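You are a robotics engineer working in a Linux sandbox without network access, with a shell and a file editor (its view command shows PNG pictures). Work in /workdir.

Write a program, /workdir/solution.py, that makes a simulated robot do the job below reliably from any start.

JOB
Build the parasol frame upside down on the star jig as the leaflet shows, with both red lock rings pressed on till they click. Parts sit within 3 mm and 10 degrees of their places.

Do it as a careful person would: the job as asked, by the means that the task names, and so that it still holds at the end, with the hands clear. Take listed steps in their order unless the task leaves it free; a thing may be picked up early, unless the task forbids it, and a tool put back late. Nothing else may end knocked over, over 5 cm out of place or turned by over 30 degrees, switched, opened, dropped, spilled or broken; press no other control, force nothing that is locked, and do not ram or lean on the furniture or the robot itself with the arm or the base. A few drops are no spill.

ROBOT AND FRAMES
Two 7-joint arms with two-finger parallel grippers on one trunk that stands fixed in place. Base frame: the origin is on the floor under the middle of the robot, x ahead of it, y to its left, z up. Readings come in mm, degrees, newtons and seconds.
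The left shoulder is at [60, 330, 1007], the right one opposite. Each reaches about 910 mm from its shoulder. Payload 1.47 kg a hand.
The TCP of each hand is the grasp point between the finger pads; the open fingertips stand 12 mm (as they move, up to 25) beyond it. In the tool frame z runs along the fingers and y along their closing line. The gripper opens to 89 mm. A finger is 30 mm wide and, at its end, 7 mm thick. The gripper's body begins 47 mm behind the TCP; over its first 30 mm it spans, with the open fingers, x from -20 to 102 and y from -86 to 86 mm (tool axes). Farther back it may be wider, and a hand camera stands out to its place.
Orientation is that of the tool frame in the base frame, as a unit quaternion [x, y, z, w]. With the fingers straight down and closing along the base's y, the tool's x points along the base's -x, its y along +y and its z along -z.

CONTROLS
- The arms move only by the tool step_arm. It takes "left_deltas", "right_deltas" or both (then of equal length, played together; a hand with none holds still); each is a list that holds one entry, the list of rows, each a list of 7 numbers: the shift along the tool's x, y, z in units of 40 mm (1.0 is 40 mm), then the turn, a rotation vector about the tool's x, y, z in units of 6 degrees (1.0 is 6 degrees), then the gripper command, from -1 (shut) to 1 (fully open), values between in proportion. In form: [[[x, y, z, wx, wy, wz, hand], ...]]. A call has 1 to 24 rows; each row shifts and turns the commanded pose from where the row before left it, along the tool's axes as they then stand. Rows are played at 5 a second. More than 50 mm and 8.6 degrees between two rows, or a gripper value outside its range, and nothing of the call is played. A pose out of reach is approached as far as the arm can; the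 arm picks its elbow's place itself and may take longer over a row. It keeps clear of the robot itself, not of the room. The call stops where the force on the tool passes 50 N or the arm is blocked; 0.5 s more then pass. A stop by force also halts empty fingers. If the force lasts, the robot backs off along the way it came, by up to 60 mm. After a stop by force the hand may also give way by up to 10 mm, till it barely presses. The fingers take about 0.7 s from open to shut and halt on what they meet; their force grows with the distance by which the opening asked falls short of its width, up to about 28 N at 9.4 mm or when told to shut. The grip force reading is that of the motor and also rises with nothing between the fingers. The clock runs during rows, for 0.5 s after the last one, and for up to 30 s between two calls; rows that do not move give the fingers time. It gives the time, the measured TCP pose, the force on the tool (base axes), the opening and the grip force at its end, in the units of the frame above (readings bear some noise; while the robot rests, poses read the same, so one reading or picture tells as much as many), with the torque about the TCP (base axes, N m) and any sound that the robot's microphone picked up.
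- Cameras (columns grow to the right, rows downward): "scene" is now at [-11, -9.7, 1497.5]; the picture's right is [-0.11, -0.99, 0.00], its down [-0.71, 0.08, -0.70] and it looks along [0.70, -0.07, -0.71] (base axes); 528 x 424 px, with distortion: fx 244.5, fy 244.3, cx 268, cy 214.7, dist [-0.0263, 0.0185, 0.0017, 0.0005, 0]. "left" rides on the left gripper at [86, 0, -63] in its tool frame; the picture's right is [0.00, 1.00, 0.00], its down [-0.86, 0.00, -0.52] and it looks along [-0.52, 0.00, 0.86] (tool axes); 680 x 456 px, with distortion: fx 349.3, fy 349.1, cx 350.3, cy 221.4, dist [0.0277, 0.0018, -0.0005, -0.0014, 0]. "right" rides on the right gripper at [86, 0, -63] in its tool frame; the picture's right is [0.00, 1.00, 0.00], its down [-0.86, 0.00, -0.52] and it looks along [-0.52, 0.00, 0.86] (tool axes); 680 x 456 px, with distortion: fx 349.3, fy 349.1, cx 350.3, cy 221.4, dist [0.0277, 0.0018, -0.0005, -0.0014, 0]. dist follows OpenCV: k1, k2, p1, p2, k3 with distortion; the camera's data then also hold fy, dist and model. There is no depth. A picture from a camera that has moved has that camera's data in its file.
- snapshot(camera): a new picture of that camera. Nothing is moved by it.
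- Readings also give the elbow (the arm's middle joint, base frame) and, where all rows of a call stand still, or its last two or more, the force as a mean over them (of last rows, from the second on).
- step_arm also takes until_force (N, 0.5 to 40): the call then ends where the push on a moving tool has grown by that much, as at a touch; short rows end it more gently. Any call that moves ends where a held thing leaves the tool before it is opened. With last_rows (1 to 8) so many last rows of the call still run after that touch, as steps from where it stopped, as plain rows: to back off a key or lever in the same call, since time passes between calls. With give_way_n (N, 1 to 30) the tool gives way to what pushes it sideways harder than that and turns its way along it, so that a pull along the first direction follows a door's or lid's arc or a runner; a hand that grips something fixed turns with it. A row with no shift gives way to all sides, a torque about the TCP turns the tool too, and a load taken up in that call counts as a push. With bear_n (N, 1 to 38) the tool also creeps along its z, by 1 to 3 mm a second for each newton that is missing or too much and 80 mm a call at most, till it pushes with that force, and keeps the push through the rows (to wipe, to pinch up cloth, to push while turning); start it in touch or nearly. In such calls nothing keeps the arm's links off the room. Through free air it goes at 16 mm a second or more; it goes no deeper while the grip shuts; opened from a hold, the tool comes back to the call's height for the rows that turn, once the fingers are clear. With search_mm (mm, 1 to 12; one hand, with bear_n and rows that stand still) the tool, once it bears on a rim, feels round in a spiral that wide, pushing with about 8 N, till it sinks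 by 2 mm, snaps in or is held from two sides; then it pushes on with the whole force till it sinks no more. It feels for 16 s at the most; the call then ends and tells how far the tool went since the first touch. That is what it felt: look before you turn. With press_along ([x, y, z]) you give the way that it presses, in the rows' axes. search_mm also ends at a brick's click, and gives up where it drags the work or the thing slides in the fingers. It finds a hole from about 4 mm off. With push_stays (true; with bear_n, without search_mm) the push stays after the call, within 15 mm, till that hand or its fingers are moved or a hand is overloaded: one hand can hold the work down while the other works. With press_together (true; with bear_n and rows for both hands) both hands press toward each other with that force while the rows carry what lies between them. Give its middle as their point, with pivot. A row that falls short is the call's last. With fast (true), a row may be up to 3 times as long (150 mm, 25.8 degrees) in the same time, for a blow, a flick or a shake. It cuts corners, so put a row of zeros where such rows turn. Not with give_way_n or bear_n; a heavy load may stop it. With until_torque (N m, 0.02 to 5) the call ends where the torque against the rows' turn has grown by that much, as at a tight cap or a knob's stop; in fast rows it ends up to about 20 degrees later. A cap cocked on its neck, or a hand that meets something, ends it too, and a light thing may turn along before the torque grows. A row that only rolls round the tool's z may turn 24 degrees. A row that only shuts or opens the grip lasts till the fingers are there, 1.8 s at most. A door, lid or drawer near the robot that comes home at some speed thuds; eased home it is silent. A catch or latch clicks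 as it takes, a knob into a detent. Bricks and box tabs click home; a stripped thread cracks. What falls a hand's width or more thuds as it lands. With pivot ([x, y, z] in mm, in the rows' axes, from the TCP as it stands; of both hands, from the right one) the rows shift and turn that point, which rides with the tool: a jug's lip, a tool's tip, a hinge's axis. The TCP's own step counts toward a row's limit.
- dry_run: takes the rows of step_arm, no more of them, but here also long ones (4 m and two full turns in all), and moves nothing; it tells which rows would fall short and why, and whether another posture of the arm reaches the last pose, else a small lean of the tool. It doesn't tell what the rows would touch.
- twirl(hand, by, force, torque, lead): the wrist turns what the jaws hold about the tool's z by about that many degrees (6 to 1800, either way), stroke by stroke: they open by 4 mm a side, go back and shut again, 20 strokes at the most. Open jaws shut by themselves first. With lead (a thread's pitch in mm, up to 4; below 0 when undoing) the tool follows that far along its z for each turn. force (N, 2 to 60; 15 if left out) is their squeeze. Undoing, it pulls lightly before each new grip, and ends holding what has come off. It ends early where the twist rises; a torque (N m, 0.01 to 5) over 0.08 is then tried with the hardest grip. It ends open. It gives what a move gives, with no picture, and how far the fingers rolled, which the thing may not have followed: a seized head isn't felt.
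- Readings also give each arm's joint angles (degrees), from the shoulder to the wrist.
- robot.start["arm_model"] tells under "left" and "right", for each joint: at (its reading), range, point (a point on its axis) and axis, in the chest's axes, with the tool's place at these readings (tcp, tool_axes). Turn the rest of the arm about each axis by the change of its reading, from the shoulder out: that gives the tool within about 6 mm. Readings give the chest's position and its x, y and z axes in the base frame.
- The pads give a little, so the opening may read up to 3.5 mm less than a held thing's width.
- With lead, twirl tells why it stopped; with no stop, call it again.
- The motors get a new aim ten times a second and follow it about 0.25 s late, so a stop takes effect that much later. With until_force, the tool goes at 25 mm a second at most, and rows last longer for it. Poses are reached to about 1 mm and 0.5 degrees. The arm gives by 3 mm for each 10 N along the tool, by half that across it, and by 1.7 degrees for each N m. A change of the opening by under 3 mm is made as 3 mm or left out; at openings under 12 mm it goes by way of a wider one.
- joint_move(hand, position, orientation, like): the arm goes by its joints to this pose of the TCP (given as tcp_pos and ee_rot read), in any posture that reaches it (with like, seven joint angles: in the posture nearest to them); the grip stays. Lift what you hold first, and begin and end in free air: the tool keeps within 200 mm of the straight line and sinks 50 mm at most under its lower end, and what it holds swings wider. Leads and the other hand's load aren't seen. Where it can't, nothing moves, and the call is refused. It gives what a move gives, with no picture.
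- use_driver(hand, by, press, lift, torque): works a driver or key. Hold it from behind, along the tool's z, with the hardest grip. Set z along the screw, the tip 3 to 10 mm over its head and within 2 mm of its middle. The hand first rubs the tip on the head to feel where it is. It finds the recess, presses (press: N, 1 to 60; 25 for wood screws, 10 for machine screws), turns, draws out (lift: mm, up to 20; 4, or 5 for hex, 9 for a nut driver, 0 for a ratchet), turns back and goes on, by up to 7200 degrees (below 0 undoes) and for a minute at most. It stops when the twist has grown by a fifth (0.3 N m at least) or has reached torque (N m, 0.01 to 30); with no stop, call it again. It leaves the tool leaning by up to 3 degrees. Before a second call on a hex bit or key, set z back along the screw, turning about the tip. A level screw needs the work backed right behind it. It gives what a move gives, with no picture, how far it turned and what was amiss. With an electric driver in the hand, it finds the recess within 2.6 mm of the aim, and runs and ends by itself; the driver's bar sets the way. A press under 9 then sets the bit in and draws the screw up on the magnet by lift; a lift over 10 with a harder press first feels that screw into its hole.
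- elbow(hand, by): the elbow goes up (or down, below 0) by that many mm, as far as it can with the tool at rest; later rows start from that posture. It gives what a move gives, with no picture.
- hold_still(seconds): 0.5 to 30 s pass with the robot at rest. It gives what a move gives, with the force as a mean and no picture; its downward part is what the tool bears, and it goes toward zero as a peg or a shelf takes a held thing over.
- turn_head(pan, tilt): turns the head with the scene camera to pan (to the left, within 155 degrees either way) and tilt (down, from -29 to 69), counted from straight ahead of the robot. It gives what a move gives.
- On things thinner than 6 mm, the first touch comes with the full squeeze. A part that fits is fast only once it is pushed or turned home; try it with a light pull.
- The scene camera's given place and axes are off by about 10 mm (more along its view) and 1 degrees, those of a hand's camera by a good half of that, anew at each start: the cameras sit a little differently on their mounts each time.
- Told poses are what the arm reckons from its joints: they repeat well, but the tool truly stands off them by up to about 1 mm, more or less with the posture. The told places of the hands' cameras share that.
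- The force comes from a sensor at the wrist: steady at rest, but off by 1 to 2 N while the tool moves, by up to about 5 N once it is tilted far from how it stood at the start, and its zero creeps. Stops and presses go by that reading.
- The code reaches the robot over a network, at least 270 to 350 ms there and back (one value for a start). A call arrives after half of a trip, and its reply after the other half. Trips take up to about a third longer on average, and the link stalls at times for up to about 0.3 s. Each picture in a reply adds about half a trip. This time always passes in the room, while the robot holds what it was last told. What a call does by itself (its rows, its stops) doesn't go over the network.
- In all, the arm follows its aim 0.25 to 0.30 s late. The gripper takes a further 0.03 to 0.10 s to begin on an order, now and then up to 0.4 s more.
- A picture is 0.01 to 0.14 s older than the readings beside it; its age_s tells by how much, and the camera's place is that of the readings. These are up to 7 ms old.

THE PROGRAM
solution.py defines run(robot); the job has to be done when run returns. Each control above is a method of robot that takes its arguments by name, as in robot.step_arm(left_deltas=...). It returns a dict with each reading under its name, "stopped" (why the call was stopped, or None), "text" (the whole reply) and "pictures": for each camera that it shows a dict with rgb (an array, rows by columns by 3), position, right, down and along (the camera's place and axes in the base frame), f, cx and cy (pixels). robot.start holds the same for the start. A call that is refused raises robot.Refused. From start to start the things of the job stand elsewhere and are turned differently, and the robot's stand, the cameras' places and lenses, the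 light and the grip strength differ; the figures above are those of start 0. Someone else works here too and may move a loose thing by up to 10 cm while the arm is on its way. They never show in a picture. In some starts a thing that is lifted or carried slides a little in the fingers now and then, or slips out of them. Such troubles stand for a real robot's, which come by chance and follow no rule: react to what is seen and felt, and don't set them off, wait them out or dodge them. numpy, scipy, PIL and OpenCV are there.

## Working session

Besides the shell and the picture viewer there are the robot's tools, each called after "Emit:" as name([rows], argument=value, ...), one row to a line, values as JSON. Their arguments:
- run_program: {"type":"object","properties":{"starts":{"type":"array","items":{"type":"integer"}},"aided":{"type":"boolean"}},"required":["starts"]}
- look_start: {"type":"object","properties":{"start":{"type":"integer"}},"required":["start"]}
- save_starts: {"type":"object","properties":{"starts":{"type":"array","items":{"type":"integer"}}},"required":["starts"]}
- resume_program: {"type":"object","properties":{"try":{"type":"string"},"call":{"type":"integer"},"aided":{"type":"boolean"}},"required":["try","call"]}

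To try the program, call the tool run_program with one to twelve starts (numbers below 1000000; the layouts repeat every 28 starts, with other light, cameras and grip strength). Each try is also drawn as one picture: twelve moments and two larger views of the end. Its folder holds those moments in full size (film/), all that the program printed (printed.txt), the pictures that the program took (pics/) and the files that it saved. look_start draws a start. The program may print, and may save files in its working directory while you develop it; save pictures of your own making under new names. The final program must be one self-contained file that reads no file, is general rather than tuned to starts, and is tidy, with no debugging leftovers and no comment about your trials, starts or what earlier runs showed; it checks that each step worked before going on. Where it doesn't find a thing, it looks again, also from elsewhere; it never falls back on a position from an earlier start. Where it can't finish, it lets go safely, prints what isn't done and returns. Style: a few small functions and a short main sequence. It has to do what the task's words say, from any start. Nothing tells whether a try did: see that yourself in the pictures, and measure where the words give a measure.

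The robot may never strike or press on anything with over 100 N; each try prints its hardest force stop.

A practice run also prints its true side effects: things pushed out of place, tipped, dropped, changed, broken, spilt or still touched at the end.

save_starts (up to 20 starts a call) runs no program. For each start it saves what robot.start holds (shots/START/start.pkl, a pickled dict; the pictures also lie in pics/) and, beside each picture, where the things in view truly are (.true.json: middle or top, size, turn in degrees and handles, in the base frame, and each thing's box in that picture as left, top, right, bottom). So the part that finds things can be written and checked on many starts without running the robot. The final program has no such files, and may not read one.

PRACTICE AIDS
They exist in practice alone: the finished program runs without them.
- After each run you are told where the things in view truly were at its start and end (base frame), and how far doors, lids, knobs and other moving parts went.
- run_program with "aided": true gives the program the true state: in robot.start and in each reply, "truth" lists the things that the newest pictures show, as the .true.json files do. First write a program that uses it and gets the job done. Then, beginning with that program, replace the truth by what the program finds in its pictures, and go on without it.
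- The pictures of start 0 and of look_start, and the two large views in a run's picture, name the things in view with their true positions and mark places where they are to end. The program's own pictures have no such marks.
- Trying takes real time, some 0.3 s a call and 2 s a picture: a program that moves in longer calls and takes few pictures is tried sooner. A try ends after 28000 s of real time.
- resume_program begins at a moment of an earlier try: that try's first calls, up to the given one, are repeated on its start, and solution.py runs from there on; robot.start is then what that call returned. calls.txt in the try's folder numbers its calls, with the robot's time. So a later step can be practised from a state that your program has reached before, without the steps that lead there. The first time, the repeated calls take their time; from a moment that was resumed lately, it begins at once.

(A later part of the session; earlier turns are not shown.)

```bash
cd /workdir && ls -la && cat lib0.py && cat vis0.py && cat up.py && ls runs shots | head -60
```

```text
total 68
drwxr-xr-x  7 agent agent 4096 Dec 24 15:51 .
drwxr-xr-x 22 root  root  4096 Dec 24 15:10 ..
drwxr-xr-x  2 agent agent 4096 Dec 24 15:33 __pycache__
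-rw-r--r--  1 agent agent  373 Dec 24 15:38 cal0.pkl
-rw-r--r--  1 agent agent 2836 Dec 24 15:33 lib0.py
drwxr-xr-x  2 agent agent 4096 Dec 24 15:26 pics
drwxr-xr-x 10 agent agent 4096 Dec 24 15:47 runs
drwxr-xr-x 30 agent agent 4096 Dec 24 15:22 shots
-rw-r--r--  1 agent agent 1346 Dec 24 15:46 solution.py
drwxr-xr-x  3 agent agent 4096 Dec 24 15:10 start0
-rw-r--r--  1 agent agent  838 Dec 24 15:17 summ.py
-rw-r--r--  1 agent agent 1442 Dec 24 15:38 t1.py
-rw-r--r--  1 agent agent  940 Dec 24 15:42 t2.py
-rw-r--r--  1 agent agent  456 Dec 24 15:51 t3.py
-rw-r--r--  1 agent agent  957 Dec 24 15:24 up.py
-rw-r--r--  1 agent agent 4910 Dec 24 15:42 vis0.py
import numpy as np, cv2, json, pickle
from scipy.spatial.transform import Rotation as Rot
def pose(r,h): return np.array(r[h+'_tcp_pos'],float), Rot.from_quat(r[h+'_ee_rot']).as_matrix()
R0=np.diag([-1.,1,-1])
def Rz(a): return Rot.from_euler('z',a,degrees=True).as_matrix()
def Ry(a): return Rot.from_euler('y',a,degrees=True).as_matrix()
def Rx(a): return Rot.from_euler('x',a,degrees=True).as_matrix()
class Bot:
    def __init__(s,robot):
        s.robot=robot; s.r=robot.start; s.g={'left':1.,'right':1.}; s.n=0; s.c={h:pose(s.r,h) for h in s.g}
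    def rows(s,p0,Ra,p1,Rb,g,step=45,ang=8):
        rv=Rot.from_matrix(Ra.T@Rb).as_rotvec()
        n=int(max(1,np.ceil(np.linalg.norm(p1-p0)/step),np.ceil(np.degrees(np.linalg.norm(rv))/ang)))
        out=[];R=Ra
        for i in range(n):
            out.append(list(R.T@(p1-p0)/n/40)+list(np.degrees(rv)/n/6)+[g])
            R=R@Rot.from_rotvec(rv/n).as_matrix()
        return [[float(x) for x in r] for r in out]
    def move(s,h,p,R=None,g=None,step=45,ang=8,**kw):
        p0,Ra=s.c[h]
        if R is None: R=Ra
        if g is not None: s.g[h]=g
        rows=s.rows(p0,Ra,np.array(p,float),R,s.g[h],step,ang)
        for i in range(0,len(rows),24):
            s.r=s.robot.step_arm(**{h+'_deltas':[rows[i:i+24]]},**kw)
            if s.r['stopped']: print('stopped',s.r['stopped']); break
        p1,R1=pose(s.r,h)
        s.c[h]=(p1,R1) if s.r['stopped'] or np.linalg.norm(p1-p)>8 else (np.array(p,float),R)
        print(h,'at',p1,'err',np.round(p1-p,1),round(np.degrees(Rot.from_matrix(R1.T@R).magnitude()),2),'F',s.r[h+'_ft_force'],'w',s.r[h+'_width'],'pics',list(s.r.get('pictures',{})))
        return s.r
    def jm(s,h,p,R,**kw):
        s.r=s.robot.joint_move(hand=h,position=[float(x) for x in p],orientation=[float(x) for x in Rot.from_matrix(R).as_quat()],**kw)
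        s.c[h]=(np.array(p,float),R)
        return s.r
    def snap(s,cam,name):
        r=s.robot.snapshot(camera=cam)
        pic=r['pictures'][cam]
        cv2.imwrite(name+'.png',pic['rgb'][:,:,::-1])
        pickle.dump((pic,r.get('truth')),open(name+'.pkl','wb'))
        return pic
CAMP=np.array([86,0,-63.]); CAMA=np.array([-0.5186,0,0.855])
def view(target,R,d):
    """TCP place so that the camera looks at the target from distance d"""
    return np.array(target,float)-R@(CAMP+CAMA*d)
def tool(yaw,pitch=0,roll=0):
    """camera side towards yaw, fingers leaning towards yaw by pitch"""
    return Rz(yaw)@Ry(-pitch)@Rx(roll)@np.diag([1.,-1,-1])
def still(b,h,n=2,g=None):
    if g is not None: b.g[h]=g
    b.r=b.robot.step_arm(**{h+'_deltas':[[[0,0,0,0,0,0,b.g[h]]]*n]}); return b.r
def snap2(b,cam,name):
    r=b.robot.snapshot(camera=cam); pic=r['pictures'][cam]
    cv2.imwrite(name+'.png',pic['rgb'][:,:,::-1])
    r={**b.r,**r}; pickle.dump(r,open(name+'.pkl','wb'))
    return r
import numpy as np, cv2, pickle
from scipy.spatial.transform import Rotation as Rot
from scipy.optimize import least_squares
from scipy.ndimage import map_coordinates
CAMP=np.array([86,0,-63.])
def load(f):
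    r=pickle.load(open(f,'rb'))
    if isinstance(r,tuple): return r[0]
    p=list(r['pictures'].values())[0]; p['r']=r; return p
def camRt(p,cal):
    A=np.array([p['right'],p['down'],p['along']]).T
    U,_,Vt=np.linalg.svd(A); A=U@Vt
    return A@Rot.from_rotvec(np.radians(cal[3:6])).as_matrix(), np.array(p['position'])+A@cal[:3]
def proj(p,cal,X):
    A,c=camRt(p,cal); Y=(np.asarray(X,float)-c)@A
    x,y=Y[...,0]/Y[...,2],Y[...,1]/Y[...,2]; k1,k2,p1,p2,k3=p['dist']; r2=x*x+y*y; k=1+r2*(k1+r2*(k2+r2*k3))
    return np.stack([p['f']*(x*k+2*p1*x*y+p2*(r2+2*x*x))+p['cx'],p['fy']*(y*k+p1*(r2+2*y*y)+2*p2*x*y)+p['cy']],-1)
def ray(p,cal,uv):
    A,c=camRt(p,cal); K=np.array([[p['f'],0,p['cx']],[0,p['fy'],p['cy']],[0,0,1]])
    n=cv2.undistortPoints(np.asarray(uv,float).reshape(-1,1,2),K,np.array(p['dist'],float)).reshape(-1,2)
    d=np.c_[n,np.ones(len(n))]@A.T
    return c,d/np.linalg.norm(d,axis=1)[:,None]
def onz(p,cal,uv,z):
    c,d=ray(p,cal,uv); return c+d*((z-c[2])/d[:,2])[:,None]
def tri(obs):
    M=np.zeros((3,3));b=np.zeros(3)
    for p,cal,uv in obs:
        c,d=ray(p,cal,uv); P=np.eye(3)-np.outer(d[0],d[0]); M+=P;b+=P@c
    X=np.linalg.solve(M,b); return X,[np.round(proj(p,cal,X)-uv,1) for p,cal,uv in obs]
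def samp(im,uv): return map_coordinates(im,[uv[...,1],uv[...,0]],order=1,mode='constant',cval=np.nan)
def linepts(j):
    a=np.radians(j[3]+60*np.arange(6))[:,None]; r=np.arange(25,126,4.)[None]
    P=np.stack([j[0]+r*np.cos(a),j[1]+r*np.sin(a),j[2]+0*r*a],-1).reshape(-1,3)
    T=np.stack([np.cos(a)+0*r,np.sin(a)+0*r,0*r*a],-1).reshape(-1,3)
    return P,T
def findlines(p,cal,j,w):
    im=p['rgb'].astype(np.float32); red=cv2.GaussianBlur((im[...,0]-im[...,1])/(im.mean(2)+10),(0,0),0.8)
    P,T=linepts(j); uv=proj(p,cal,P); t=proj(p,cal,P+T)-uv; t/=np.linalg.norm(t,axis=1)[:,None]; n=t[:,::-1]*[1,-1]
    s=np.arange(-w-5,w+5.01,.25)
    pr=np.mean([samp(red,uv[:,None]+n[:,None]*s[None,:,None]+k*t[:,None]) for k in (-2,-1,0,1,2)],0)
    rid=pr[:,16:-16]-np.maximum(pr[:,:-32],pr[:,32:]); sym=pr[:,16:-16]-(pr[:,:-32]+pr[:,32:])/2
    ok=~np.isnan(rid).any(1); rid=np.nan_to_num(rid); k=rid.argmax(1); ok&=rid.max(1)>0.05
    out=[]
    for i in np.where(ok)[0]:
        lo,hi=max(k[i]-8,0),k[i]+9; v=np.clip(sym[i,lo:hi]-sym[i,k[i]]*.4,0,None)
        out.append(uv[i]+n[i]*(v@s[16:-16][lo:hi])/v.sum())
    return ok,np.array(out),n[ok]
def edgepts(j,ap):
    a=np.radians(j[3]+30+60*np.arange(6))[:,None]; s=np.arange(-55,56,5.)[None]
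    P=np.stack([j[0]+ap*np.cos(a)-s*np.sin(a),j[1]+ap*np.sin(a)+s*np.cos(a),j[2]+0*s*a],-1).reshape(-1,3)
    N=np.stack([np.cos(a)+0*s,np.sin(a)+0*s,0*s*a],-1).reshape(-1,3)
    return P,N
def findedge(p,cal,P,N,T,im,w,thr):
    uv=proj(p,cal,P); t=proj(p,cal,P+T)-uv; t/=np.linalg.norm(t,axis=1)[:,None]; n=t[:,::-1]*[1,-1]
    n*=np.sign(((proj(p,cal,P+N)-uv)*n).sum(1))[:,None]
    s=np.arange(-w-1,w+1.01,.25)
    pr=np.mean([samp(im,uv[:,None]+n[:,None]*s[None,:,None]+k*t[:,None]) for k in (-2,-1,0,1,2)],0)
    g=pr[:,8:]-pr[:,:-8]; ok=~np.isnan(g).any(1); g=np.nan_to_num(g); k=g.argmax(1); ok&=g.max(1)>thr
    out=[]
    for i in np.where(ok)[0]:
        lo,hi=max(k[i]-8,0),k[i]+9; v=np.clip(g[i,lo:hi]-g[i,k[i]]*.4,0,None)
        out.append(uv[i]+n[i]*(v@s[4:-4][lo:hi])/v.sum())
    return ok,np.array(out).reshape(-1,2),n[ok]
def rect(p,cal,O,U,V,ur,vr,sc,gam=0.7,grid=5):
    O,U,V=[np.array(a,float) for a in (O,U,V)]
    u=np.arange(ur[0],ur[1],1/sc); v=np.arange(vr[1],vr[0],-1/sc)
    uv=proj(p,cal,O+u[None,:,None]*U+v[:,None,None]*V).astype(np.float32)
    im=cv2.remap(p['rgb'][:,:,::-1].copy(),uv[...,0],uv[...,1],cv2.INTER_CUBIC); im=(255*(im/255.)**gam).astype(np.uint8)
    for a in range(int(np.ceil(ur[0]/grid))*grid,int(ur[1])+1,grid):
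        x=int(round((a-ur[0])*sc))
        if a%(2*grid)==0: cv2.putText(im,str(a),(x+2,12),0,.4,(0,255,255),1)
        for c in range(int(np.ceil(vr[0]/grid))*grid,int(vr[1])+1,grid):
            y=int(round((vr[1]-c)*sc)); cv2.drawMarker(im,(x,y),(0,255,255),0,4,1)
            if c%(2*grid)==0: cv2.putText(im,str(c),(2,y-2),0,.4,(0,255,255),1)
    return im
def mosaic(ims,out,n=None):
    n=n or len(ims); rows=[]
    for i in range(0,len(ims),n):
        H=max(a.shape[0] for a in ims[i:i+n]); rows.append(np.hstack([np.pad(a,((0,H-a.shape[0]+3),(0,3),(0,0))) for a in ims[i:i+n]]))
    W=max(r.shape[1] for r in rows)
    cv2.imwrite('/workdir/pics/'+out+'.png',np.vstack([np.pad(r,((0,0),(0,W-r.shape[1]),(0,0))) for r in rows]))
def facing(p,cal,O):
    d=np.array(O)-camRt(p,cal)[1]; d[2]=0; d/=np.linalg.norm(d); return np.array([d[1],-d[0],0])
def toolpose(r,h): return np.array(r[h+'_tcp_pos'],float), Rot.from_quat(r[h+'_ee_rot']).as_matrix()
import cv2,sys,numpy as np
# usage: up.py out scale files[:x0,y0,x1,y1]...   (pictures are turned by 180 deg unless NOFLIP)
import os
out=sys.argv[1]; sc=float(sys.argv[2]); ims=[]
for a in sys.argv[3:]:
    f,_,c=a.partition(':')
    im=cv2.imread(f)
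    if c:
        x0,y0,x1,y1=map(int,c.split(',')); im=im[y0:y1,x0:x1]
    if os.environ.get('FLIP'): im=im[::-1,::-1]
    g=float(os.environ.get('GAM',1))
    if g!=1: im=(255*(im/255.)**g).astype(np.uint8)
    im=cv2.resize(im,None,fx=sc,fy=sc,interpolation=cv2.INTER_CUBIC)
    cv2.putText(im,os.path.basename(f)[:-4],(5,18),0,0.6,(0,255,255),1)
    ims.append(im)
H=max(i.shape[0] for i in ims);W=max(i.shape[1] for i in ims)
ims=[np.pad(i,((0,H-i.shape[0]),(0,W-i.shape[1]),(0,0))) for i in ims]
n=min(len(ims),int(os.environ.get('COLS',max(1,2000//W))))
while len(ims)%n: ims.append(ims[0]*0)
cv2.imwrite('/workdir/pics/'+out+'.png',np.vstack([np.hstack(ims[i:i+n]) for i in range(0,len(ims),n)]))
runs:
002_start1
004_start0
005_start0
006_start0
007_start0
008_start0
009_start0
009_start28

shots:
0
1
10
11
12
13
14
15
16
17
18
19
2
20
21
22
23
24
25
26
27
3
4
5
6
7
8
9
```

```bash
cd /workdir && cat t1.py && cat summ.py && cat solution.py && ls shots/0 shots/0/pics start0 start0/pics && cat shots/0/pics/*scene*.true.json | head -80
```

```text
from vis0 import *
np.set_printoptions(precision=2,suppress=True,linewidth=150)
res={}
for h in ('left','right'):
    ps=[load(f'runs/007_start0/cal_{h}{i}.pkl') for i in range(9)]+[load(f'runs/007_start0/fin_{h}89.pkl')]
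    x=np.r_[np.zeros(6),615,-65,745.7,-90,140.5]
    for w in (20,8,3):
        ob=[findlines(p,x[:6],x[6:],w) for p in ps]
        eb=[]
        for p in ps:
            P,N=edgepts(x[6:],x[10]); im=p['rgb'].astype(np.float32)
            ok,uv,n=findedge(p,x[:6],P,N,np.cross(N,[0,0,1]),-cv2.GaussianBlur(im[...,0]+im[...,2],(0,0),.7)/2,w,12)
            k=((camRt(p,x[:6])[1]-P)*N).sum(1)<-10
            eb.append((ok&k,uv[k[ok]],n[k[ok]]))
        def f(x): 
            P,_=linepts(x[6:]); Q,_=edgepts(x[6:],x[10])
            return np.concatenate([((proj(p,x[:6],P[ok])-uv)*n).sum(1) for p,(ok,uv,n) in zip(ps,ob)]+[((proj(p,x[:6],Q[ok])-uv)*n).sum(1) for p,(ok,uv,n) in zip(ps,eb)]+[x[:3]/3])
        o=least_squares(f,x,loss='cauchy',f_scale=.5); x=o.x
    print(h,x,'rms',np.sqrt(np.mean(o.fun**2)),np.median(abs(o.fun)),len(o.fun))
    res[h]=x
    for p,(ok,uv,n),(ok2,uv2,n2) in zip(ps,ob,eb):
        g=lambda j:np.r_[((proj(p,x[:6],linepts(j)[0][ok])-uv)*n).sum(1),((proj(p,x[:6],edgepts(j,x[10])[0][ok2])-uv2)*n2).sum(1)]
        o=least_squares(g,x[6:10],loss='cauchy',f_scale=.5)
        print('  ',o.x-x[6:10],np.median(abs(o.fun)).round(2),ok.sum(),ok2.sum())
pickle.dump(res,open('cal0.pkl','wb'))
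import json,sys,glob,pickle
for s in range(28):
    try: t=json.load(open(f'shots/{s}/pics/000_scene.true.json'))
    except: continue
    d=pickle.load(open(f'shots/{s}/start.pkl','rb'))
    print('==',s,d['left_tcp_pos'],d['right_tcp_pos'],d['head pan, tilt'], d['chest position'])
    th={}
    for cam in ('scene','left','right'):
        for x in json.load(open(f'shots/{s}/pics/000_{cam}.true.json'))['things']:
            th[(x['name'],tuple(x['centre']))]=x
    seen={}
    for k,x in th.items():
        seen[x['name']]=seen.get(x['name'],0)+1
        if x['name'].endswith(('rib','stretcher')) and seen[x['name']] not in (1,6): continue
        print('  ',x['name'],x['centre'],x['size'],x['yaw'],x['tilt'],x['foot_top_z'], {k:v for k,v in x.items() if k not in ('name','centre','size','yaw','tilt','foot_top_z','box')} or '')
import sys,time; sys.path.insert(0,'/workdir')
from lib0 import *
np.set_printoptions(suppress=True,precision=2)
def show(r,h,tag): print(tag,r['clock'],r[h+'_tcp_pos'],r[h+'_joint angles'],r[h+'_elbow'],r[h+'_width'],r[h+'_ft_force'],r['stopped'])
def run(robot):
    t0=time.time()
    b=Bot(robot); h='left'
    b.jm('right',[420,-400,980],tool(0,0))
    b.jm(h,[539,-21,950],tool(0,0))
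    for y in (90,130,150,170,190,90,0,-90,-170,-190,-210,-230,-90,-30):
        b.move(h,[539,-21,950],tool(y,0)); show(b.r,h,f'yaw{y}')
    S=np.array([60,330,1007.]); d=np.array([.866,-.5,0]); R=tool(-30,25)
    for L in (630,640,645,648,651,630):
        for r in np.arange(600,900,.1):
            p=S+d*r; p[2]=900; v=p-247*R[:,2]-S; a=v@R[:,2]
            if np.hypot(np.sqrt(v@v-a*a)-76,a)>L: break
        b.move(h,p,R); still(b,h); show(b.r,h,f'L{L} {p}')
    b.move(h,[500,450,900],tool(0,0))
    for pit,w in ((0,0),(0,36),(45,36),(45,0)):
        R=tool(0,pit); b.move(h,[500,450,780],R,g=w/44.5-1); still(b,h,4)
        b.move(h,[500,450,755],R,step=1.5,until_force=3); show(b.r,h,f'touch {pit} {w}')
        if pit==w==0: print(b.r['text'])
        show(still(b,h),h,'still')
        b.move(h,b.c[h][0]+[0,0,10]); show(still(b,h),h,'up10')
    print(robot.dry_run(left_deltas=[[[0,0,-2,0,0,0,1],[10,0,0,0,0,0,1]]]))
    print(time.time()-t0)
shots/0:
pics
start.pkl

shots/0/pics:
000_left.json
000_left.png
000_left.true.json
000_right.json
000_right.png
000_right.true.json
000_scene.json
000_scene.png
000_scene.true.json

start0:
pics

start0/pics:
000_left.json
000_left.png
000_right.json
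000_right.png
000_scene.json
000_scene.png
{"time_s": 0.0, "things": [{"name": "star jig", "centre": [615.0, -65.0, 797.0], "size": [320.0, 281.0, 114.0], "yaw": -90.0, "tilt": 0, "foot_top_z": [740.0, 854.0], "box": [225, 196, 305, 263]}, {"name": "wide notch", "centre": [452.0, 213.0, 750.0], "size": [33.0, 33.0, 20.0], "yaw": 8.0, "tilt": 0, "foot_top_z": [740.0, 760.0], "box": [185, 268, 195, 278]}, {"name": "wide runner", "centre": [688.0, -441.0, 767.0], "size": [33.0, 33.0, 36.0], "yaw": 123.0, "tilt": 0, "foot_top_z": [749.0, 785.0], "box": [347, 202, 355, 211]}, {"name": "curved rib", "centre": [630.0, 266.0, 785.0], "size": [153.0, 8.0, 54.0], "yaw": 1.0, "tilt": 0, "foot_top_z": [758.0, 812.0], "box": [177, 209, 180, 248]}, {"name": "silver stretcher", "centre": [621.0, -293.0, 761.0], "size": [86.0, 7.0, 4.0], "yaw": -9.0, "tilt": 0, "foot_top_z": [759.0, 763.0]}, {"name": "curved rib", "centre": [631.0, 240.0, 785.0], "size": [153.0, 8.0, 54.0], "yaw": 1.0, "tilt": 0, "foot_top_z": [758.0, 812.0], "box": [184, 208, 188, 247]}, {"name": "silver stretcher", "centre": [617.0, -318.0, 761.0], "size": [86.0, 7.0, 4.0], "yaw": -9.0, "tilt": 0, "foot_top_z": [759.0, 763.0]}, {"name": "curved rib", "centre": [631.0, 214.0, 785.0], "size": [153.0, 8.0, 54.0], "yaw": 1.0, "tilt": 0, "foot_top_z": [758.0, 812.0], "box": [191, 208, 194, 246]}, {"name": "silver stretcher", "centre": [613.0, -344.0, 761.0], "size": [86.0, 7.0, 4.0], "yaw": -9.0, "tilt": 0, "foot_top_z": [759.0, 763.0]}, {"name": "curved rib", "centre": [631.0, 188.0, 785.0], "size": [153.0, 8.0, 54.0], "yaw": 1.0, "tilt": 0, "foot_top_z": [758.0, 812.0], "box": [198, 207, 201, 245]}, {"name": "silver stretcher", "centre": [609.0, -370.0, 761.0], "size": [86.0, 7.0, 4.0], "yaw": -9.0, "tilt": 0, "foot_top_z":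 [759.0, 763.0]}, {"name": "curved rib", "centre": [631.0, 162.0, 785.0], "size": [153.0, 8.0, 54.0], "yaw": 1.0, "tilt": 0, "foot_top_z": [758.0, 812.0], "box": [205, 206, 207, 245]}, {"name": "silver stretcher", "centre": [605.0, -395.0, 761.0], "size": [86.0, 7.0, 4.0], "yaw": -9.0, "tilt": 0, "foot_top_z": [759.0, 763.0]}, {"name": "curved rib", "centre": [632.0, 136.0, 785.0], "size": [153.0, 8.0, 54.0], "yaw": 1.0, "tilt": 0, "foot_top_z": [758.0, 812.0], "box": [212, 206, 214, 244]}, {"name": "silver stretcher", "centre": [601.0, -421.0, 761.0], "size": [86.0, 7.0, 4.0], "yaw": -9.0, "tilt": 0, "foot_top_z": [759.0, 763.0]}, {"name": "red lock ring", "centre": [505.0, 289.0, 751.0], "size": [33.0, 33.0, 8.0], "yaw": 98.0, "tilt": 28, "foot_top_z": [739.0, 763.0], "box": [166, 257, 174, 266]}]}
```

View /workdir/start0/pics/000_scene.png

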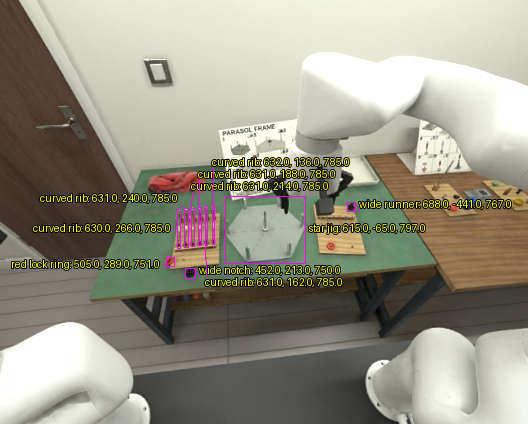

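```bash
cd /workdir && python3 summ.py | cut -c1-150 | awk '/==/{print $1,$2,$3,$4,$5,$6,$7,$8,$9,$10} !/==/{print}' | sed 's/  */ /g; s/\.0\b//g' | grep -v "^ curved rib.*XXX" | head -260; ls pics runs/005_start0 runs/007_start0 runs/008_start0
```

```text
== 0 [445.9, 672.8, 1014.9] [367.2, -137, 1123.6] [-6.1, 45.6]
 star jig [615, -65, 797] [320, 281, 114] -90 0 [740, 854] 
 wide notch [452, 213, 750] [33, 33, 20] 8 0 [740, 760] 
 wide runner [688, -441, 767] [33, 33, 36] 123 0 [749, 785] 
 curved rib [630, 266, 785] [153, 8, 54] 1 0 [758, 812] 
 silver stretcher [621, -293, 761] [86, 7, 4] -9 0 [759, 763] 
 curved rib [632, 136, 785] [153, 8, 54] 1 0 [758, 812] 
 silver stretcher [601, -421, 761] [86, 7, 4] -9 0 [759, 763] 
 red lock ring [505, 289, 751] [33, 33, 8] 98 28 [739, 763] 
== 1 [435.4, 155, 1062.3] [369.2, -129.7, 1106] [-4.4, 50]
 star jig [565, -65, 797] [320, 281, 114] -90 0 [740, 854] 
 wide notch [436, 311, 759] [33, 33, 20] 59 0 [749, 769] 
 wide runner [426, -471, 758] [33, 33, 36] 50 0 [740, 776] 
 curved rib [563, 311, 785] [153, 8, 54] 7 0 [758, 812] 
 silver stretcher [562, -269, 761] [86, 7, 4] 2 0 [759, 763] 
 curved rib [579, 182, 785] [153, 8, 54] 7 0 [758, 812] 
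 silver stretcher [566, -399, 761] [86, 7, 4] 2 0 [759, 763] 
 red lock ring [443, 248, 753] [33, 33, 8] 73 0 [749, 757] 
== 2 [319.6, 634.9, 1116.1] [476.3, -635.7, 1040.3] [-0.7, 46.1]
 star jig [665, 35, 797] [320, 281, 114] -90 0 [740, 854] 
 wide notch [541, 420, 752] [33, 33, 20] 38 17 [736, 769] 
 wide runner [489, -316, 758] [33, 33, 36] 72 0 [740, 776] 
 curved rib [671, 380, 785] [153, 8, 54] -2 0 [758, 812] 
 silver stretcher [726, -193, 761] [86, 7, 4] 9 0 [759, 763] 
 curved rib [667, 250, 785] [153, 8, 54] -2 0 [758, 812] 
 silver stretcher [745, -322, 761] [86, 7, 4] 9 0 [759, 763] 
 red lock ring [528, 307, 753] [33, 33, 8] 149 0 [749, 757] 
== 3 [377.5, 103.7, 1078] [383.3, -258.6, 1110.4] [-8, 50.7]
 star jig [565, -115, 797] [320, 281, 114] -90 0 [740, 854] 
 wide notch [449, 206, 759] [33, 33, 20] -90 0 [749, 769] 
 wide runner [438, -409, 767] [33, 33, 36] -128 0 [749, 785] 
 curved rib [574, 232, 785] [153, 8, 54] 0 0 [758, 812] 
 silver stretcher [567, -365, 761] [86, 7, 4] -19 0 [759, 763] 
 curved rib [575, 102, 785] [153, 8, 54] 0 0 [758, 812] 
 silver stretcher [525, -488, 761] [86, 7, 4] -19 0 [759, 763] 
 red lock ring [565, 210, 753] [33, 33, 8] -113 0 [749, 757] 
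== 4 [460.3, 200.9, 1079.5] [422.6, -189.1, 1052.5] [-5.2, 54.4]
 star jig [515, -65, 797] [320, 281, 114] -90 0 [740, 854] 
 wide notch [351, 175, 750] [33, 33, 20] -161 0 [740, 760] 
 wide runner [339, -421, 758] [33, 33, 36] -64 0 [740, 776] 
 curved rib [525, 290, 785] [153, 8, 54] 0 0 [758, 812] 
 silver stretcher [571, -322, 761] [86, 7, 4] -16 0 [759, 763] 
 curved rib [525, 160, 785] [153, 8, 54] 0 0 [758, 812] 
 silver stretcher [537, -447, 761] [86, 7, 4] -16 0 [759, 763] 
 red lock ring [524, 174, 753] [33, 33, 8] 110 0 [749, 757] 
== 5 [325, 217.8, 1143] [386.1, -63.6, 1129.4] [2.5, 56.4]
 star jig [446, 35, 797] [320, 281, 114] 98 0 [740, 854] 
 wide notch [353, 271, 750] [33, 33, 20] 86 0 [740, 760] 
 wide runner [344, -254, 758] [33, 33, 36] -98 0 [740, 776] 
 curved rib [529, 396, 785] [153, 8, 54] 1 0 [758, 812] 
 silver stretcher [529, -204, 761] [86, 7, 4] 2 0 [759, 763] 
 curved rib [532, 266, 785] [153, 8, 54] 1 0 [758, 812] 
 silver stretcher [534, -334, 761] [86, 7, 4] 2 0 [759, 763] 
 red lock ring [381, 382, 753] [33, 33, 8] -177 0 [749, 757] 
== 6 [396.1, 237.9, 1111.1] [374.9, -113.1, 1064.8] [-1.2, 54.6]
 star jig [515, -15, 797] [320, 281, 114] -90 0 [740, 854] 
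 wide notch [351, 327, 752] [33, 33, 20] 131 17 [736, 769] 
 wide runner [610, -281, 762] [33, 33, 36] 48 33 [735, 790] 
 curved rib [526, 357, 785] [153, 8, 54] -5 0 [758, 812] 
 silver stretcher [496, -232, 761] [86, 7, 4] -6 0 [759, 763] 
 curved rib [514, 227, 785] [153, 8, 54] -5 0 [758, 812] 
 silver stretcher [483, -361, 761] [86, 7, 4] -6 0 [759, 763] 
 red lock ring [392, 264, 753] [33, 33, 8] -95 0 [749, 757] 
== 7 [439.2, 145.7, 1036.4] [349.8, -176.1, 1134.4] [-1.5, 40.3]
 star jig [615, -65, 797] [320, 281, 114] -90 0 [740, 854] 
 wide notch [451, 327, 750] [33, 33, 20] -169 0 [740, 760] 
 wide runner [534, -463, 758] [33, 33, 36] 72 0 [740, 776] 
 curved rib [622, 269, 785] [153, 8, 54] -3 0 [758, 812] 
 silver stretcher [633, -272, 761] [86, 7, 4] 2 0 [759, 763] 
 curved rib [615, 139, 785] [153, 8, 54] -3 0 [758, 812] 
 silver stretcher [638, -402, 761] [86, 7, 4] 2 0 [759, 763] 
 red lock ring [626, 252, 753] [33, 33, 8] -141 0 [749, 757] 
== 8 [343.9, 186.5, 1144.5] [353.7, -167.8, 1143.4] [-5.6, 60]
 star jig [515, -15, 797] [320, 281, 114] -90 0 [740, 854] 
 wide notch [392, 377, 752] [33, 33, 20] 88 17 [738, 767] 
 wide runner [430, -404, 763] [33, 33, 36] 150 36 [734, 791] 
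 curved rib [525, 340, 785] [153, 8, 54] 0 0 [758, 812] 
 silver stretcher [531, -233, 761] [86, 7, 4] 5 0 [759, 763] 
 curved rib [525, 210, 785] [153, 8, 54] 0 0 [758, 812] 
 silver stretcher [542, -363, 761] [86, 7, 4] 5 0 [759, 763] 
 red lock ring [351, 200, 744] [33, 33, 8] 72 0 [740, 748] 
== 9 [452.9, 665.1, 1087.4] [340.5, -615.9, 1106.5] [-11.8, 40.2]
 star jig [665, -65, 797] [320, 281, 114] -90 0 [740, 854] 
 wide notch [550, 265, 759] [33, 33, 20] -90 0 [749, 769] 
 wide runner [514, -334, 758] [33, 33, 36] -171 0 [740, 776] 
 curved rib [675, 290, 785] [153, 8, 54] 0 0 [758, 812] 
 silver stretcher [718, -305, 761] [86, 7, 4] -10 0 [759, 763] 
 curved rib [675, 160, 785] [153, 8, 54] 0 0 [758, 812] 
 red lock ring [501, 163, 744] [33, 33, 8] 12 0 [740, 748] 
 red lock ring [602, -311, 753] [33, 33, 8] -100 0 [749, 757] 
== 10 [429, 174.5, 1053.4] [348.1, -608.5, 1096.6] [1.3, 49.4]
 star jig [665, -65, 797] [320, 281, 114] -90 0 [740, 854] 
 wide notch [511, 302, 755] [33, 33, 20] -163 29 [735, 775] 
 wide runner [494, -334, 758] [33, 33, 36] 31 0 [740, 776] 
 curved rib [670, 278, 785] [153, 8, 54] 0 0 [758, 812] 
 silver stretcher [713, -294, 761] [86, 7, 4] 1 0 [759, 763] 
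 curved rib [669, 148, 785] [153, 8, 54] 0 0 [758, 812] 
 red lock ring [671, 273, 753] [33, 33, 8] 146 0 [749, 757] 
 red lock ring [600, -321, 753] [33, 33, 8] -89 0 [749, 757] 
== 11 [422, 190.1, 1084.5] [357.5, -159.4, 1119.1] [0.5, 50.3]
 star jig [577, -9, 797] [320, 281, 114] -172 0 [740, 854] 
 wide notch [463, 373, 752] [33, 33, 20] 58 17 [737, 768] 
 wide runner [435, -373, 758] [33, 33, 36] -43 0 [740, 776] 
 curved rib [625, 340, 785] [153, 8, 54] 0 0 [758, 812] 
 silver stretcher [631, -224, 761] [86, 7, 4] -2 0 [759, 763] 
 curved rib [625, 210, 785] [153, 8, 54] 0 0 [758, 812] 
 silver stretcher [626, -354, 761] [86, 7, 4] -2 0 [759, 763] 
 red lock ring [632, 225, 753] [33, 33, 8] -18 0 [749, 757] 
== 12 [347.4, 181.5, 1108] [384.7, -72.5, 1058.1] [-2.5, 51.1]
 star jig [565, 35, 797] [320, 281, 114] -90 0 [740, 854] 
 wide notch [402, 360, 750] [33, 33, 20] -37 0 [740, 760] 
 wide runner [407, -345, 762] [33, 33, 36] -113 35 [736, 789] 
 curved rib [575, 390, 785] [153, 8, 54] 0 0 [758, 812] 
 silver stretcher [584, -225, 761] [86, 7, 4] -13 0 [759, 763] 
 curved rib [575, 260, 785] [153, 8, 54] 0 0 [758, 812] 
 silver stretcher [556, -351, 761] [86, 7, 4] -13 0 [759, 763] 
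 red lock ring [450, 285, 753] [33, 33, 8] -90 0 [749, 757] 
== 13 [354.4, 166.3, 1121.3] [363.4, -146.9, 1089.8] [-5.4, 58]
 star jig [415, -15, 797] [320, 281, 114] -90 0 [740, 854] 
 wide notch [298, 235, 759] [33, 33, 20] -101 0 [749, 769] 
 wide runner [482, -406, 767] [33, 33, 36] -148 0 [749, 785] 
 curved rib [423, 322, 785] [153, 8, 54] 2 0 [758, 812] 
 silver stretcher [400, -286, 761] [86, 7, 4] -9 0 [759, 763] 
 curved rib [427, 192, 785] [153, 8, 54] 2 0 [758, 812] 
 silver stretcher [380, -414, 761] [86, 7, 4] -9 0 [759, 763] 
 red lock ring [414, 222, 753] [33, 33, 8] -165 0 [749, 757] 
== 14 [279.5, 665.3, 1040.2] [390.7, -29.3, 1048] [5.7, 49.4]
 star jig [615, 85, 797] [320, 281, 114] -90 0 [740, 854] 
 wide notch [474, 371, 759] [33, 33, 20] 54 0 [749, 769] 
 wide runner [508, -299, 762] [33, 33, 36] -8 27 [738, 785] 
 curved rib [620, 433, 785] [153, 8, 54] 3 0 [758, 812] 
 silver stretcher [613, -147, 761] [86, 7, 4] -8 0 [759, 763] 
 curved rib [626, 303, 785] [153, 8, 54] 3 0 [758, 812] 
 silver stretcher [595, -276, 761] [86, 7, 4] -8 0 [759, 763] 
 red lock ring [490, 479, 744] [33, 33, 8] 114 0 [740, 748] 
== 15 [470.4, 356.8, 1070] [383.7, -77.3, 1131.2] [6.5, 48.9]
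 star jig [565, 35, 797] [320, 281, 114] -90 0 [740, 854] 
 wide notch [398, 410, 753] [33, 33, 20] 95 19 [738, 768] 
 wide runner [474, -370, 758] [33, 33, 36] 72 0 [740, 776] 
 curved rib [566, 409, 785] [153, 8, 54] 0 0 [758, 812] 
 silver stretcher [570, -176, 761] [86, 7, 4] -2 0 [759, 763] 
 curved rib [567, 279, 785] [153, 8, 54] 0 0 [758, 812] 
 silver stretcher [564, -306, 761] [86, 7, 4] -2 0 [759, 763] 
 red lock ring [441, 303, 753] [33, 33, 8] -90 0 [749, 757] 
== 16 [387, 560.8, 1075.8] [353.3, -168.5, 1096.1] [-16.9, 51]
 star jig [615, -115, 797] [320, 281, 114] -90 0 [740, 854] 
 wide notch [484, 228, 759] [33, 33, 20] -49 0 [749, 769] 
 wide runner [458, -493, 762] [33, 33, 36] -152 34 [736, 789] 
 curved rib [618, 230, 785] [153, 8, 54] 5 0 [758, 812] 
 silver stretcher [606, -351, 761] [86, 7, 4] 3 0 [759, 763] 
 curved rib [629, 101, 785] [153, 8, 54] 5 0 [758, 812] 
 silver stretcher [613, -481, 761] [86, 7, 4] 3 0 [759, 763] 
 red lock ring [461, 113, 749] [33, 33, 8] -66 20 [738, 760] 
== 17 [360.3, 153.6, 1137.9] [365.4, -140, 1078.6] [-4.6, 48.6]
 star jig [665, -15, 797] [320, 281, 114] -90 0 [740, 854] 
 wide notch [533, 326, 759] [33, 33, 20] -142 0 [749, 769] 
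 wide runner [519, -416, 758] [33, 33, 36] -54 0 [740, 776] 
 curved rib [680, 320, 785] [153, 8, 54] -1 0 [758, 812] 
 silver stretcher [628, -227, 761] [86, 7, 4] 5 0 [759, 763] 
 curved rib [677, 190, 785] [153, 8, 54] -1 0 [758, 812] 
 silver stretcher [640, -356, 761] [86, 7, 4] 5 0 [759, 763] 
 red lock ring [539, 200, 753] [33, 33, 8] 101 0 [749, 757] 
== 18 [427.8, 177.6, 1072.1] [405.9, -222.8, 1093.4] [-11.6, 48.3]
 star jig [665, -115, 797] [320, 281, 114] -90 0 [740, 854] 
 wide notch [540, 99, 759] [33, 33, 20] 143 0 [749, 769] 
 wide runner [560, -466, 767] [33, 33, 36] -108 0 [749, 785] 
 curved rib [671, 233, 785] [153, 8, 54] 1 0 [758, 812] 
 silver stretcher [694, -334, 761] [86, 7, 4] -3 0 [759, 763] 
 curved rib [674, 103, 785] [153, 8, 54] 1 0 [758, 812] 
 silver stretcher [687, -464, 761] [86, 7, 4] -3 0 [759, 763] 
 red lock ring [673, 144, 753] [33, 33, 8] 47 0 [749, 757] 
== 19 [401.4, 230.4, 1086.4] [390.8, -33.1, 1066.3] [10, 50.8]
 star jig [565, 85, 797] [320, 281, 114] -90 0 [740, 854] 
 wide notch [415, 428, 756] [33, 33, 20] 106 38 [735, 778] 
 wide runner [438, -192, 767] [33, 33, 36] 87 0 [749, 785] 
 curved rib [578, 430, 785] [153, 8, 54] -4 0 [758, 812] 
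 silver stretcher [539, -136, 761] [86, 7, 4] 3 0 [759, 763] 
 curved rib [568, 301, 785] [153, 8, 54] -4 0 [758, 812] 
 silver stretcher [546, -265, 761] [86, 7, 4] 3 0 [759, 763] 
 red lock ring [572, 320, 753] [33, 33, 8] 12 0 [749, 757] 
== 20 [433.5, 160.8, 1059] [344.7, -187, 1134.7] [-8, 50]
 star jig [615, -65, 797] [320, 281, 114] -90 0 [740, 854] 
 wide notch [450, 261, 750] [33, 33, 20] -73 0 [740, 760] 
 wide runner [452, -343, 762] [33, 33, 36] -87 34 [736, 789] 
 curved rib [625, 290, 785] [153, 8, 54] 0 0 [758, 812] 
 silver stretcher [622, -295, 761] [86, 7, 4] -12 0 [759, 763] 
 curved rib [625, 160, 785] [153, 8, 54] 0 0 [758, 812] 
 silver stretcher [594, -422, 761] [86, 7, 4] -12 0 [759, 763] 
 red lock ring [616, 182, 753] [33, 33, 8] -128 0 [749, 757] 
== 21 [391.3, 247.1, 1070.9] [376.2, -110, 1120.5] [-2.2, 51.3]
 star jig [565, -15, 797] [320, 281, 114] -90 0 [740, 854] 
 wide notch [423, 258, 759] [33, 33, 20] 152 0 [749, 769] 
 wide runner [639, -420, 758] [33, 33, 36] 52 0 [740, 776] 
 curved rib [575, 316, 785] [153, 8, 54] -4 0 [758, 812] 
 silver stretcher [538, -237, 761] [86, 7, 4] -1 0 [759, 763] 
 curved rib [567, 187, 785] [153, 8, 54] -4 0 [758, 812] 
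 silver stretcher [535, -367, 761] [86, 7, 4] -1 0 [759, 763] 
 red lock ring [578, 378, 744] [33, 33, 8] 63 0 [740, 748] 
== 22 [360.5, 151.9, 1124.6] [378.7, -100.1, 1124.4] [-2.7, 50.1]
 star jig [615, -15, 797] [320, 281, 114] -90 0 [740, 854] 
 wide notch [451, 230, 750] [33, 33, 20] 123 0 [740, 760] 
 wide runner [442, -353, 758] [33, 33, 36] -115 0 [740, 776] 
 curved rib [625, 340, 785] [153, 8, 54] 0 0 [758, 812] 
 silver stretcher [626, -235, 761] [86, 7, 4] 5 0 [759, 763] 
 curved rib [625, 210, 785] [153, 8, 54] 0 0 [758, 812] 
 silver stretcher [637, -365, 761] [86, 7, 4] 5 0 [759, 763] 
 red lock ring [620, 232, 753] [33, 33, 8] -92 0 [749, 757] 
== 23 [437, 261.3, 1048] [359.2, -156.3, 1134.1] [-2.3, 44.5]
 star jig [715, -15, 797] [320, 281, 114] -90 0 [740, 854] 
 wide notch [554, 275, 756] [33, 33, 20] -125 35 [735, 777] 
 wide runner [535, -377, 758] [33, 33, 36] 10 0 [740, 776] 
 curved rib [714, 325, 785] [153, 8, 54] 4 0 [758, 812] 
 silver stretcher [714, -240, 761] [86, 7, 4] 0 0 [759, 763] 
 curved rib [723, 196, 785] [153, 8, 54] 4 0 [758, 812] 
 silver stretcher [714, -370, 761] [86, 7, 4] 0 0 [759, 763] 
 red lock ring [713, 318, 753] [33, 33, 8] 107 0 [749, 757] 
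== 24 [361.7, 149.7, 1141.6] [378.8, -98.9, 1096.9] [-0.5, 49]
 star jig [615, -15, 797] [320, 281, 114] -90 0 [740, 854] 
 wide notch [463, 324, 759] [33, 33, 20] 41 0 [749, 769] 
 wide runner [485, -353, 762] [33, 33, 36] -106 30 [736, 789] 
 curved rib [615, 358, 785] [153, 8, 54] 4 0 [758, 812] 
 silver stretcher [633, -237, 761] [86, 7, 4] 4 0 [759, 763] 
 curved rib [625, 229, 785] [153, 8, 54] 4 0 [758, 812] 
 silver stretcher [643, -366, 761] [86, 7, 4] 4 0 [759, 763] 
 red lock ring [461, 263, 750] [33, 33, 8] -56 25 [737, 764] 
== 25 [432.3, 283.1, 1035.2] [374.9, -113.2, 1104.1] [-4.9, 48.4]
 star jig [615, -15, 797] [320, 281, 114] -90 0 [740, 854] 
 wide notch [451, 236, 750] [33, 33, 20] 180 0 [740, 760] 
 wide runner [539, -413, 758] [33, 33, 36] 107 0 [740, 776] 
 curved rib [625, 340, 785] [153, 8, 54] 0 0 [758, 812] 
 silver stretcher [654, -220, 761] [86, 7, 4] -3 0 [759, 763] 
 curved rib [625, 210, 785] [153, 8, 54] 0 0 [758, 812] 
 silver stretcher [648, -350, 761] [86, 7, 4] -3 0 [759, 763] 
 red lock ring [458, 373, 744] [33, 33, 8] 43 0 [740, 748] 
== 26 [386.5, 254.5, 1114.5] [385, -71.7, 1115] [-0.7, 49.4]
 star jig [565, 35, 797] [320, 281, 114] -90 0 [740, 854] 
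 wide notch [402, 372, 752] [33, 33, 20] -157 16 [737, 768] 
 wide runner [432, -374, 758] [33, 33, 36] -99 0 [740, 776] 
 curved rib [575, 390, 785] [153, 8, 54] 0 0 [758, 812] 
 silver stretcher [570, -177, 761] [86, 7, 4] 5 0 [759, 763] 
 curved rib [575, 260, 785] [153, 8, 54] 0 0 [758, 812] 
 silver stretcher [580, -307, 761] [86, 7, 4] 5 0 [759, 763] 
 red lock ring [447, 262, 753] [33, 33, 8] 75 0 [749, 757] 
== 27 [295.2, 653.6, 1132.2] [388.9, -45.8, 1098.5] [-0.6, 49.6]
 star jig [665, 85, 797] [320, 281, 114] -90 0 [740, 854] 
 wide notch [502, 419, 750] [33, 33, 20] 154 0 [740, 760] 
 wide runner [523, -321, 758] [33, 33, 36] 30 0 [740, 776] 
 curved rib [681, 433, 785] [153, 8, 54] 1 0 [758, 812] 
 silver stretcher [714, -133, 761] [86, 7, 4] 13 0 [759, 763] 
 curved rib [682, 303, 785] [153, 8, 54] 1 0 [758, 812] 
 silver stretcher [742, -260, 761] [86, 7, 4] 13 0 [759, 763] 
 red lock ring [520, 334, 750] [33, 33, 8] 26 24 [738, 763] 
pics:
a.png
b.png
c.png
d.png
leaf0.png
leaf1.png
m0.png
m1.png
m2.png

runs/005_start0:
calls.txt
film
film.png
jig0.pkl
jig0.png
jig1.pkl
jig1.png
leaf0.pkl
leaf0.png
leaf1.pkl
leaf1.png
leaf2.pkl
leaf2.png
leaf3.pkl
leaf3.png
notch0.pkl
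notch0.png
pics
printed.txt
rib0.pkl
rib0.png
rib1.pkl
rib1.png
rib2.pkl
rib2.png
rib3.pkl
rib3.png
ring0.pkl
ring0.png
ring1.pkl
ring1.png
run0.pkl
run0.png
solution.py
str0.pkl
str0.png
str1.pkl
str1.png

runs/007_start0:
cal_left0.pkl
cal_left0.png
cal_left1.pkl
cal_left1.png
cal_left2.pkl
cal_left2.png
cal_left3.pkl
cal_left3.png
cal_left4.pkl
cal_left4.png
cal_left5.pkl
cal_left5.png
cal_left6.pkl
cal_left6.png
cal_left7.pkl
cal_left7.png
cal_left8.pkl
cal_left8.png
cal_right0.pkl
cal_right0.png
cal_right1.pkl
cal_right1.png
cal_right2.pkl
cal_right2.png
cal_right3.pkl
cal_right3.png
cal_right4.pkl
cal_right4.png
cal_right5.pkl
cal_right5.png
cal_right6.pkl
cal_right6.png
cal_right7.pkl
cal_right7.png
cal_right8.pkl
cal_right8.png
calls.txt
film
film.png
fin_left0.pkl
fin_left0.png
fin_left20.pkl
fin_left20.png
fin_left36.pkl
fin_left36.png
fin_left60.pkl
fin_left60.png
fin_left89.pkl
fin_left89.png
fin_right0.pkl
fin_right0.png
fin_right20.pkl
fin_right20.png
fin_right36.pkl
fin_right36.png
fin_right60.pkl
fin_right60.png
fin_right89.pkl
fin_right89.png
grip_x0.pkl
grip_x0.png
grip_x36.pkl
grip_x36.png
grip_x89.pkl
grip_x89.png
grip_y0.pkl
grip_y0.png
grip_y36.pkl
grip_y36.png
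grip_y89.pkl
grip_y89.png
pics
printed.txt
solution.py

runs/008_start0:
calls.txt
film
film.png
notch_obl.pkl
notch_obl.png
notch_side.pkl
notch_side.png
notch_top.pkl
notch_top.png
pics
post_side.pkl
post_side.png
printed.txt
rib_side.pkl
rib_side.png
rib_top.pkl
rib_top.png
run_side.pkl
run_side.png
run_top.pkl
run_top.png
solution.py
str_side.pkl
str_side.png
str_top.pkl
str_top.png
```

```bash
cd /workdir && COLS=3 python3 up.py a 1 runs/008_start0/{notch_top,notch_obl,rib_top,rib_side,str_top,str_side,run_top,run_side,post_side}.png
```

```text
(no output)
```

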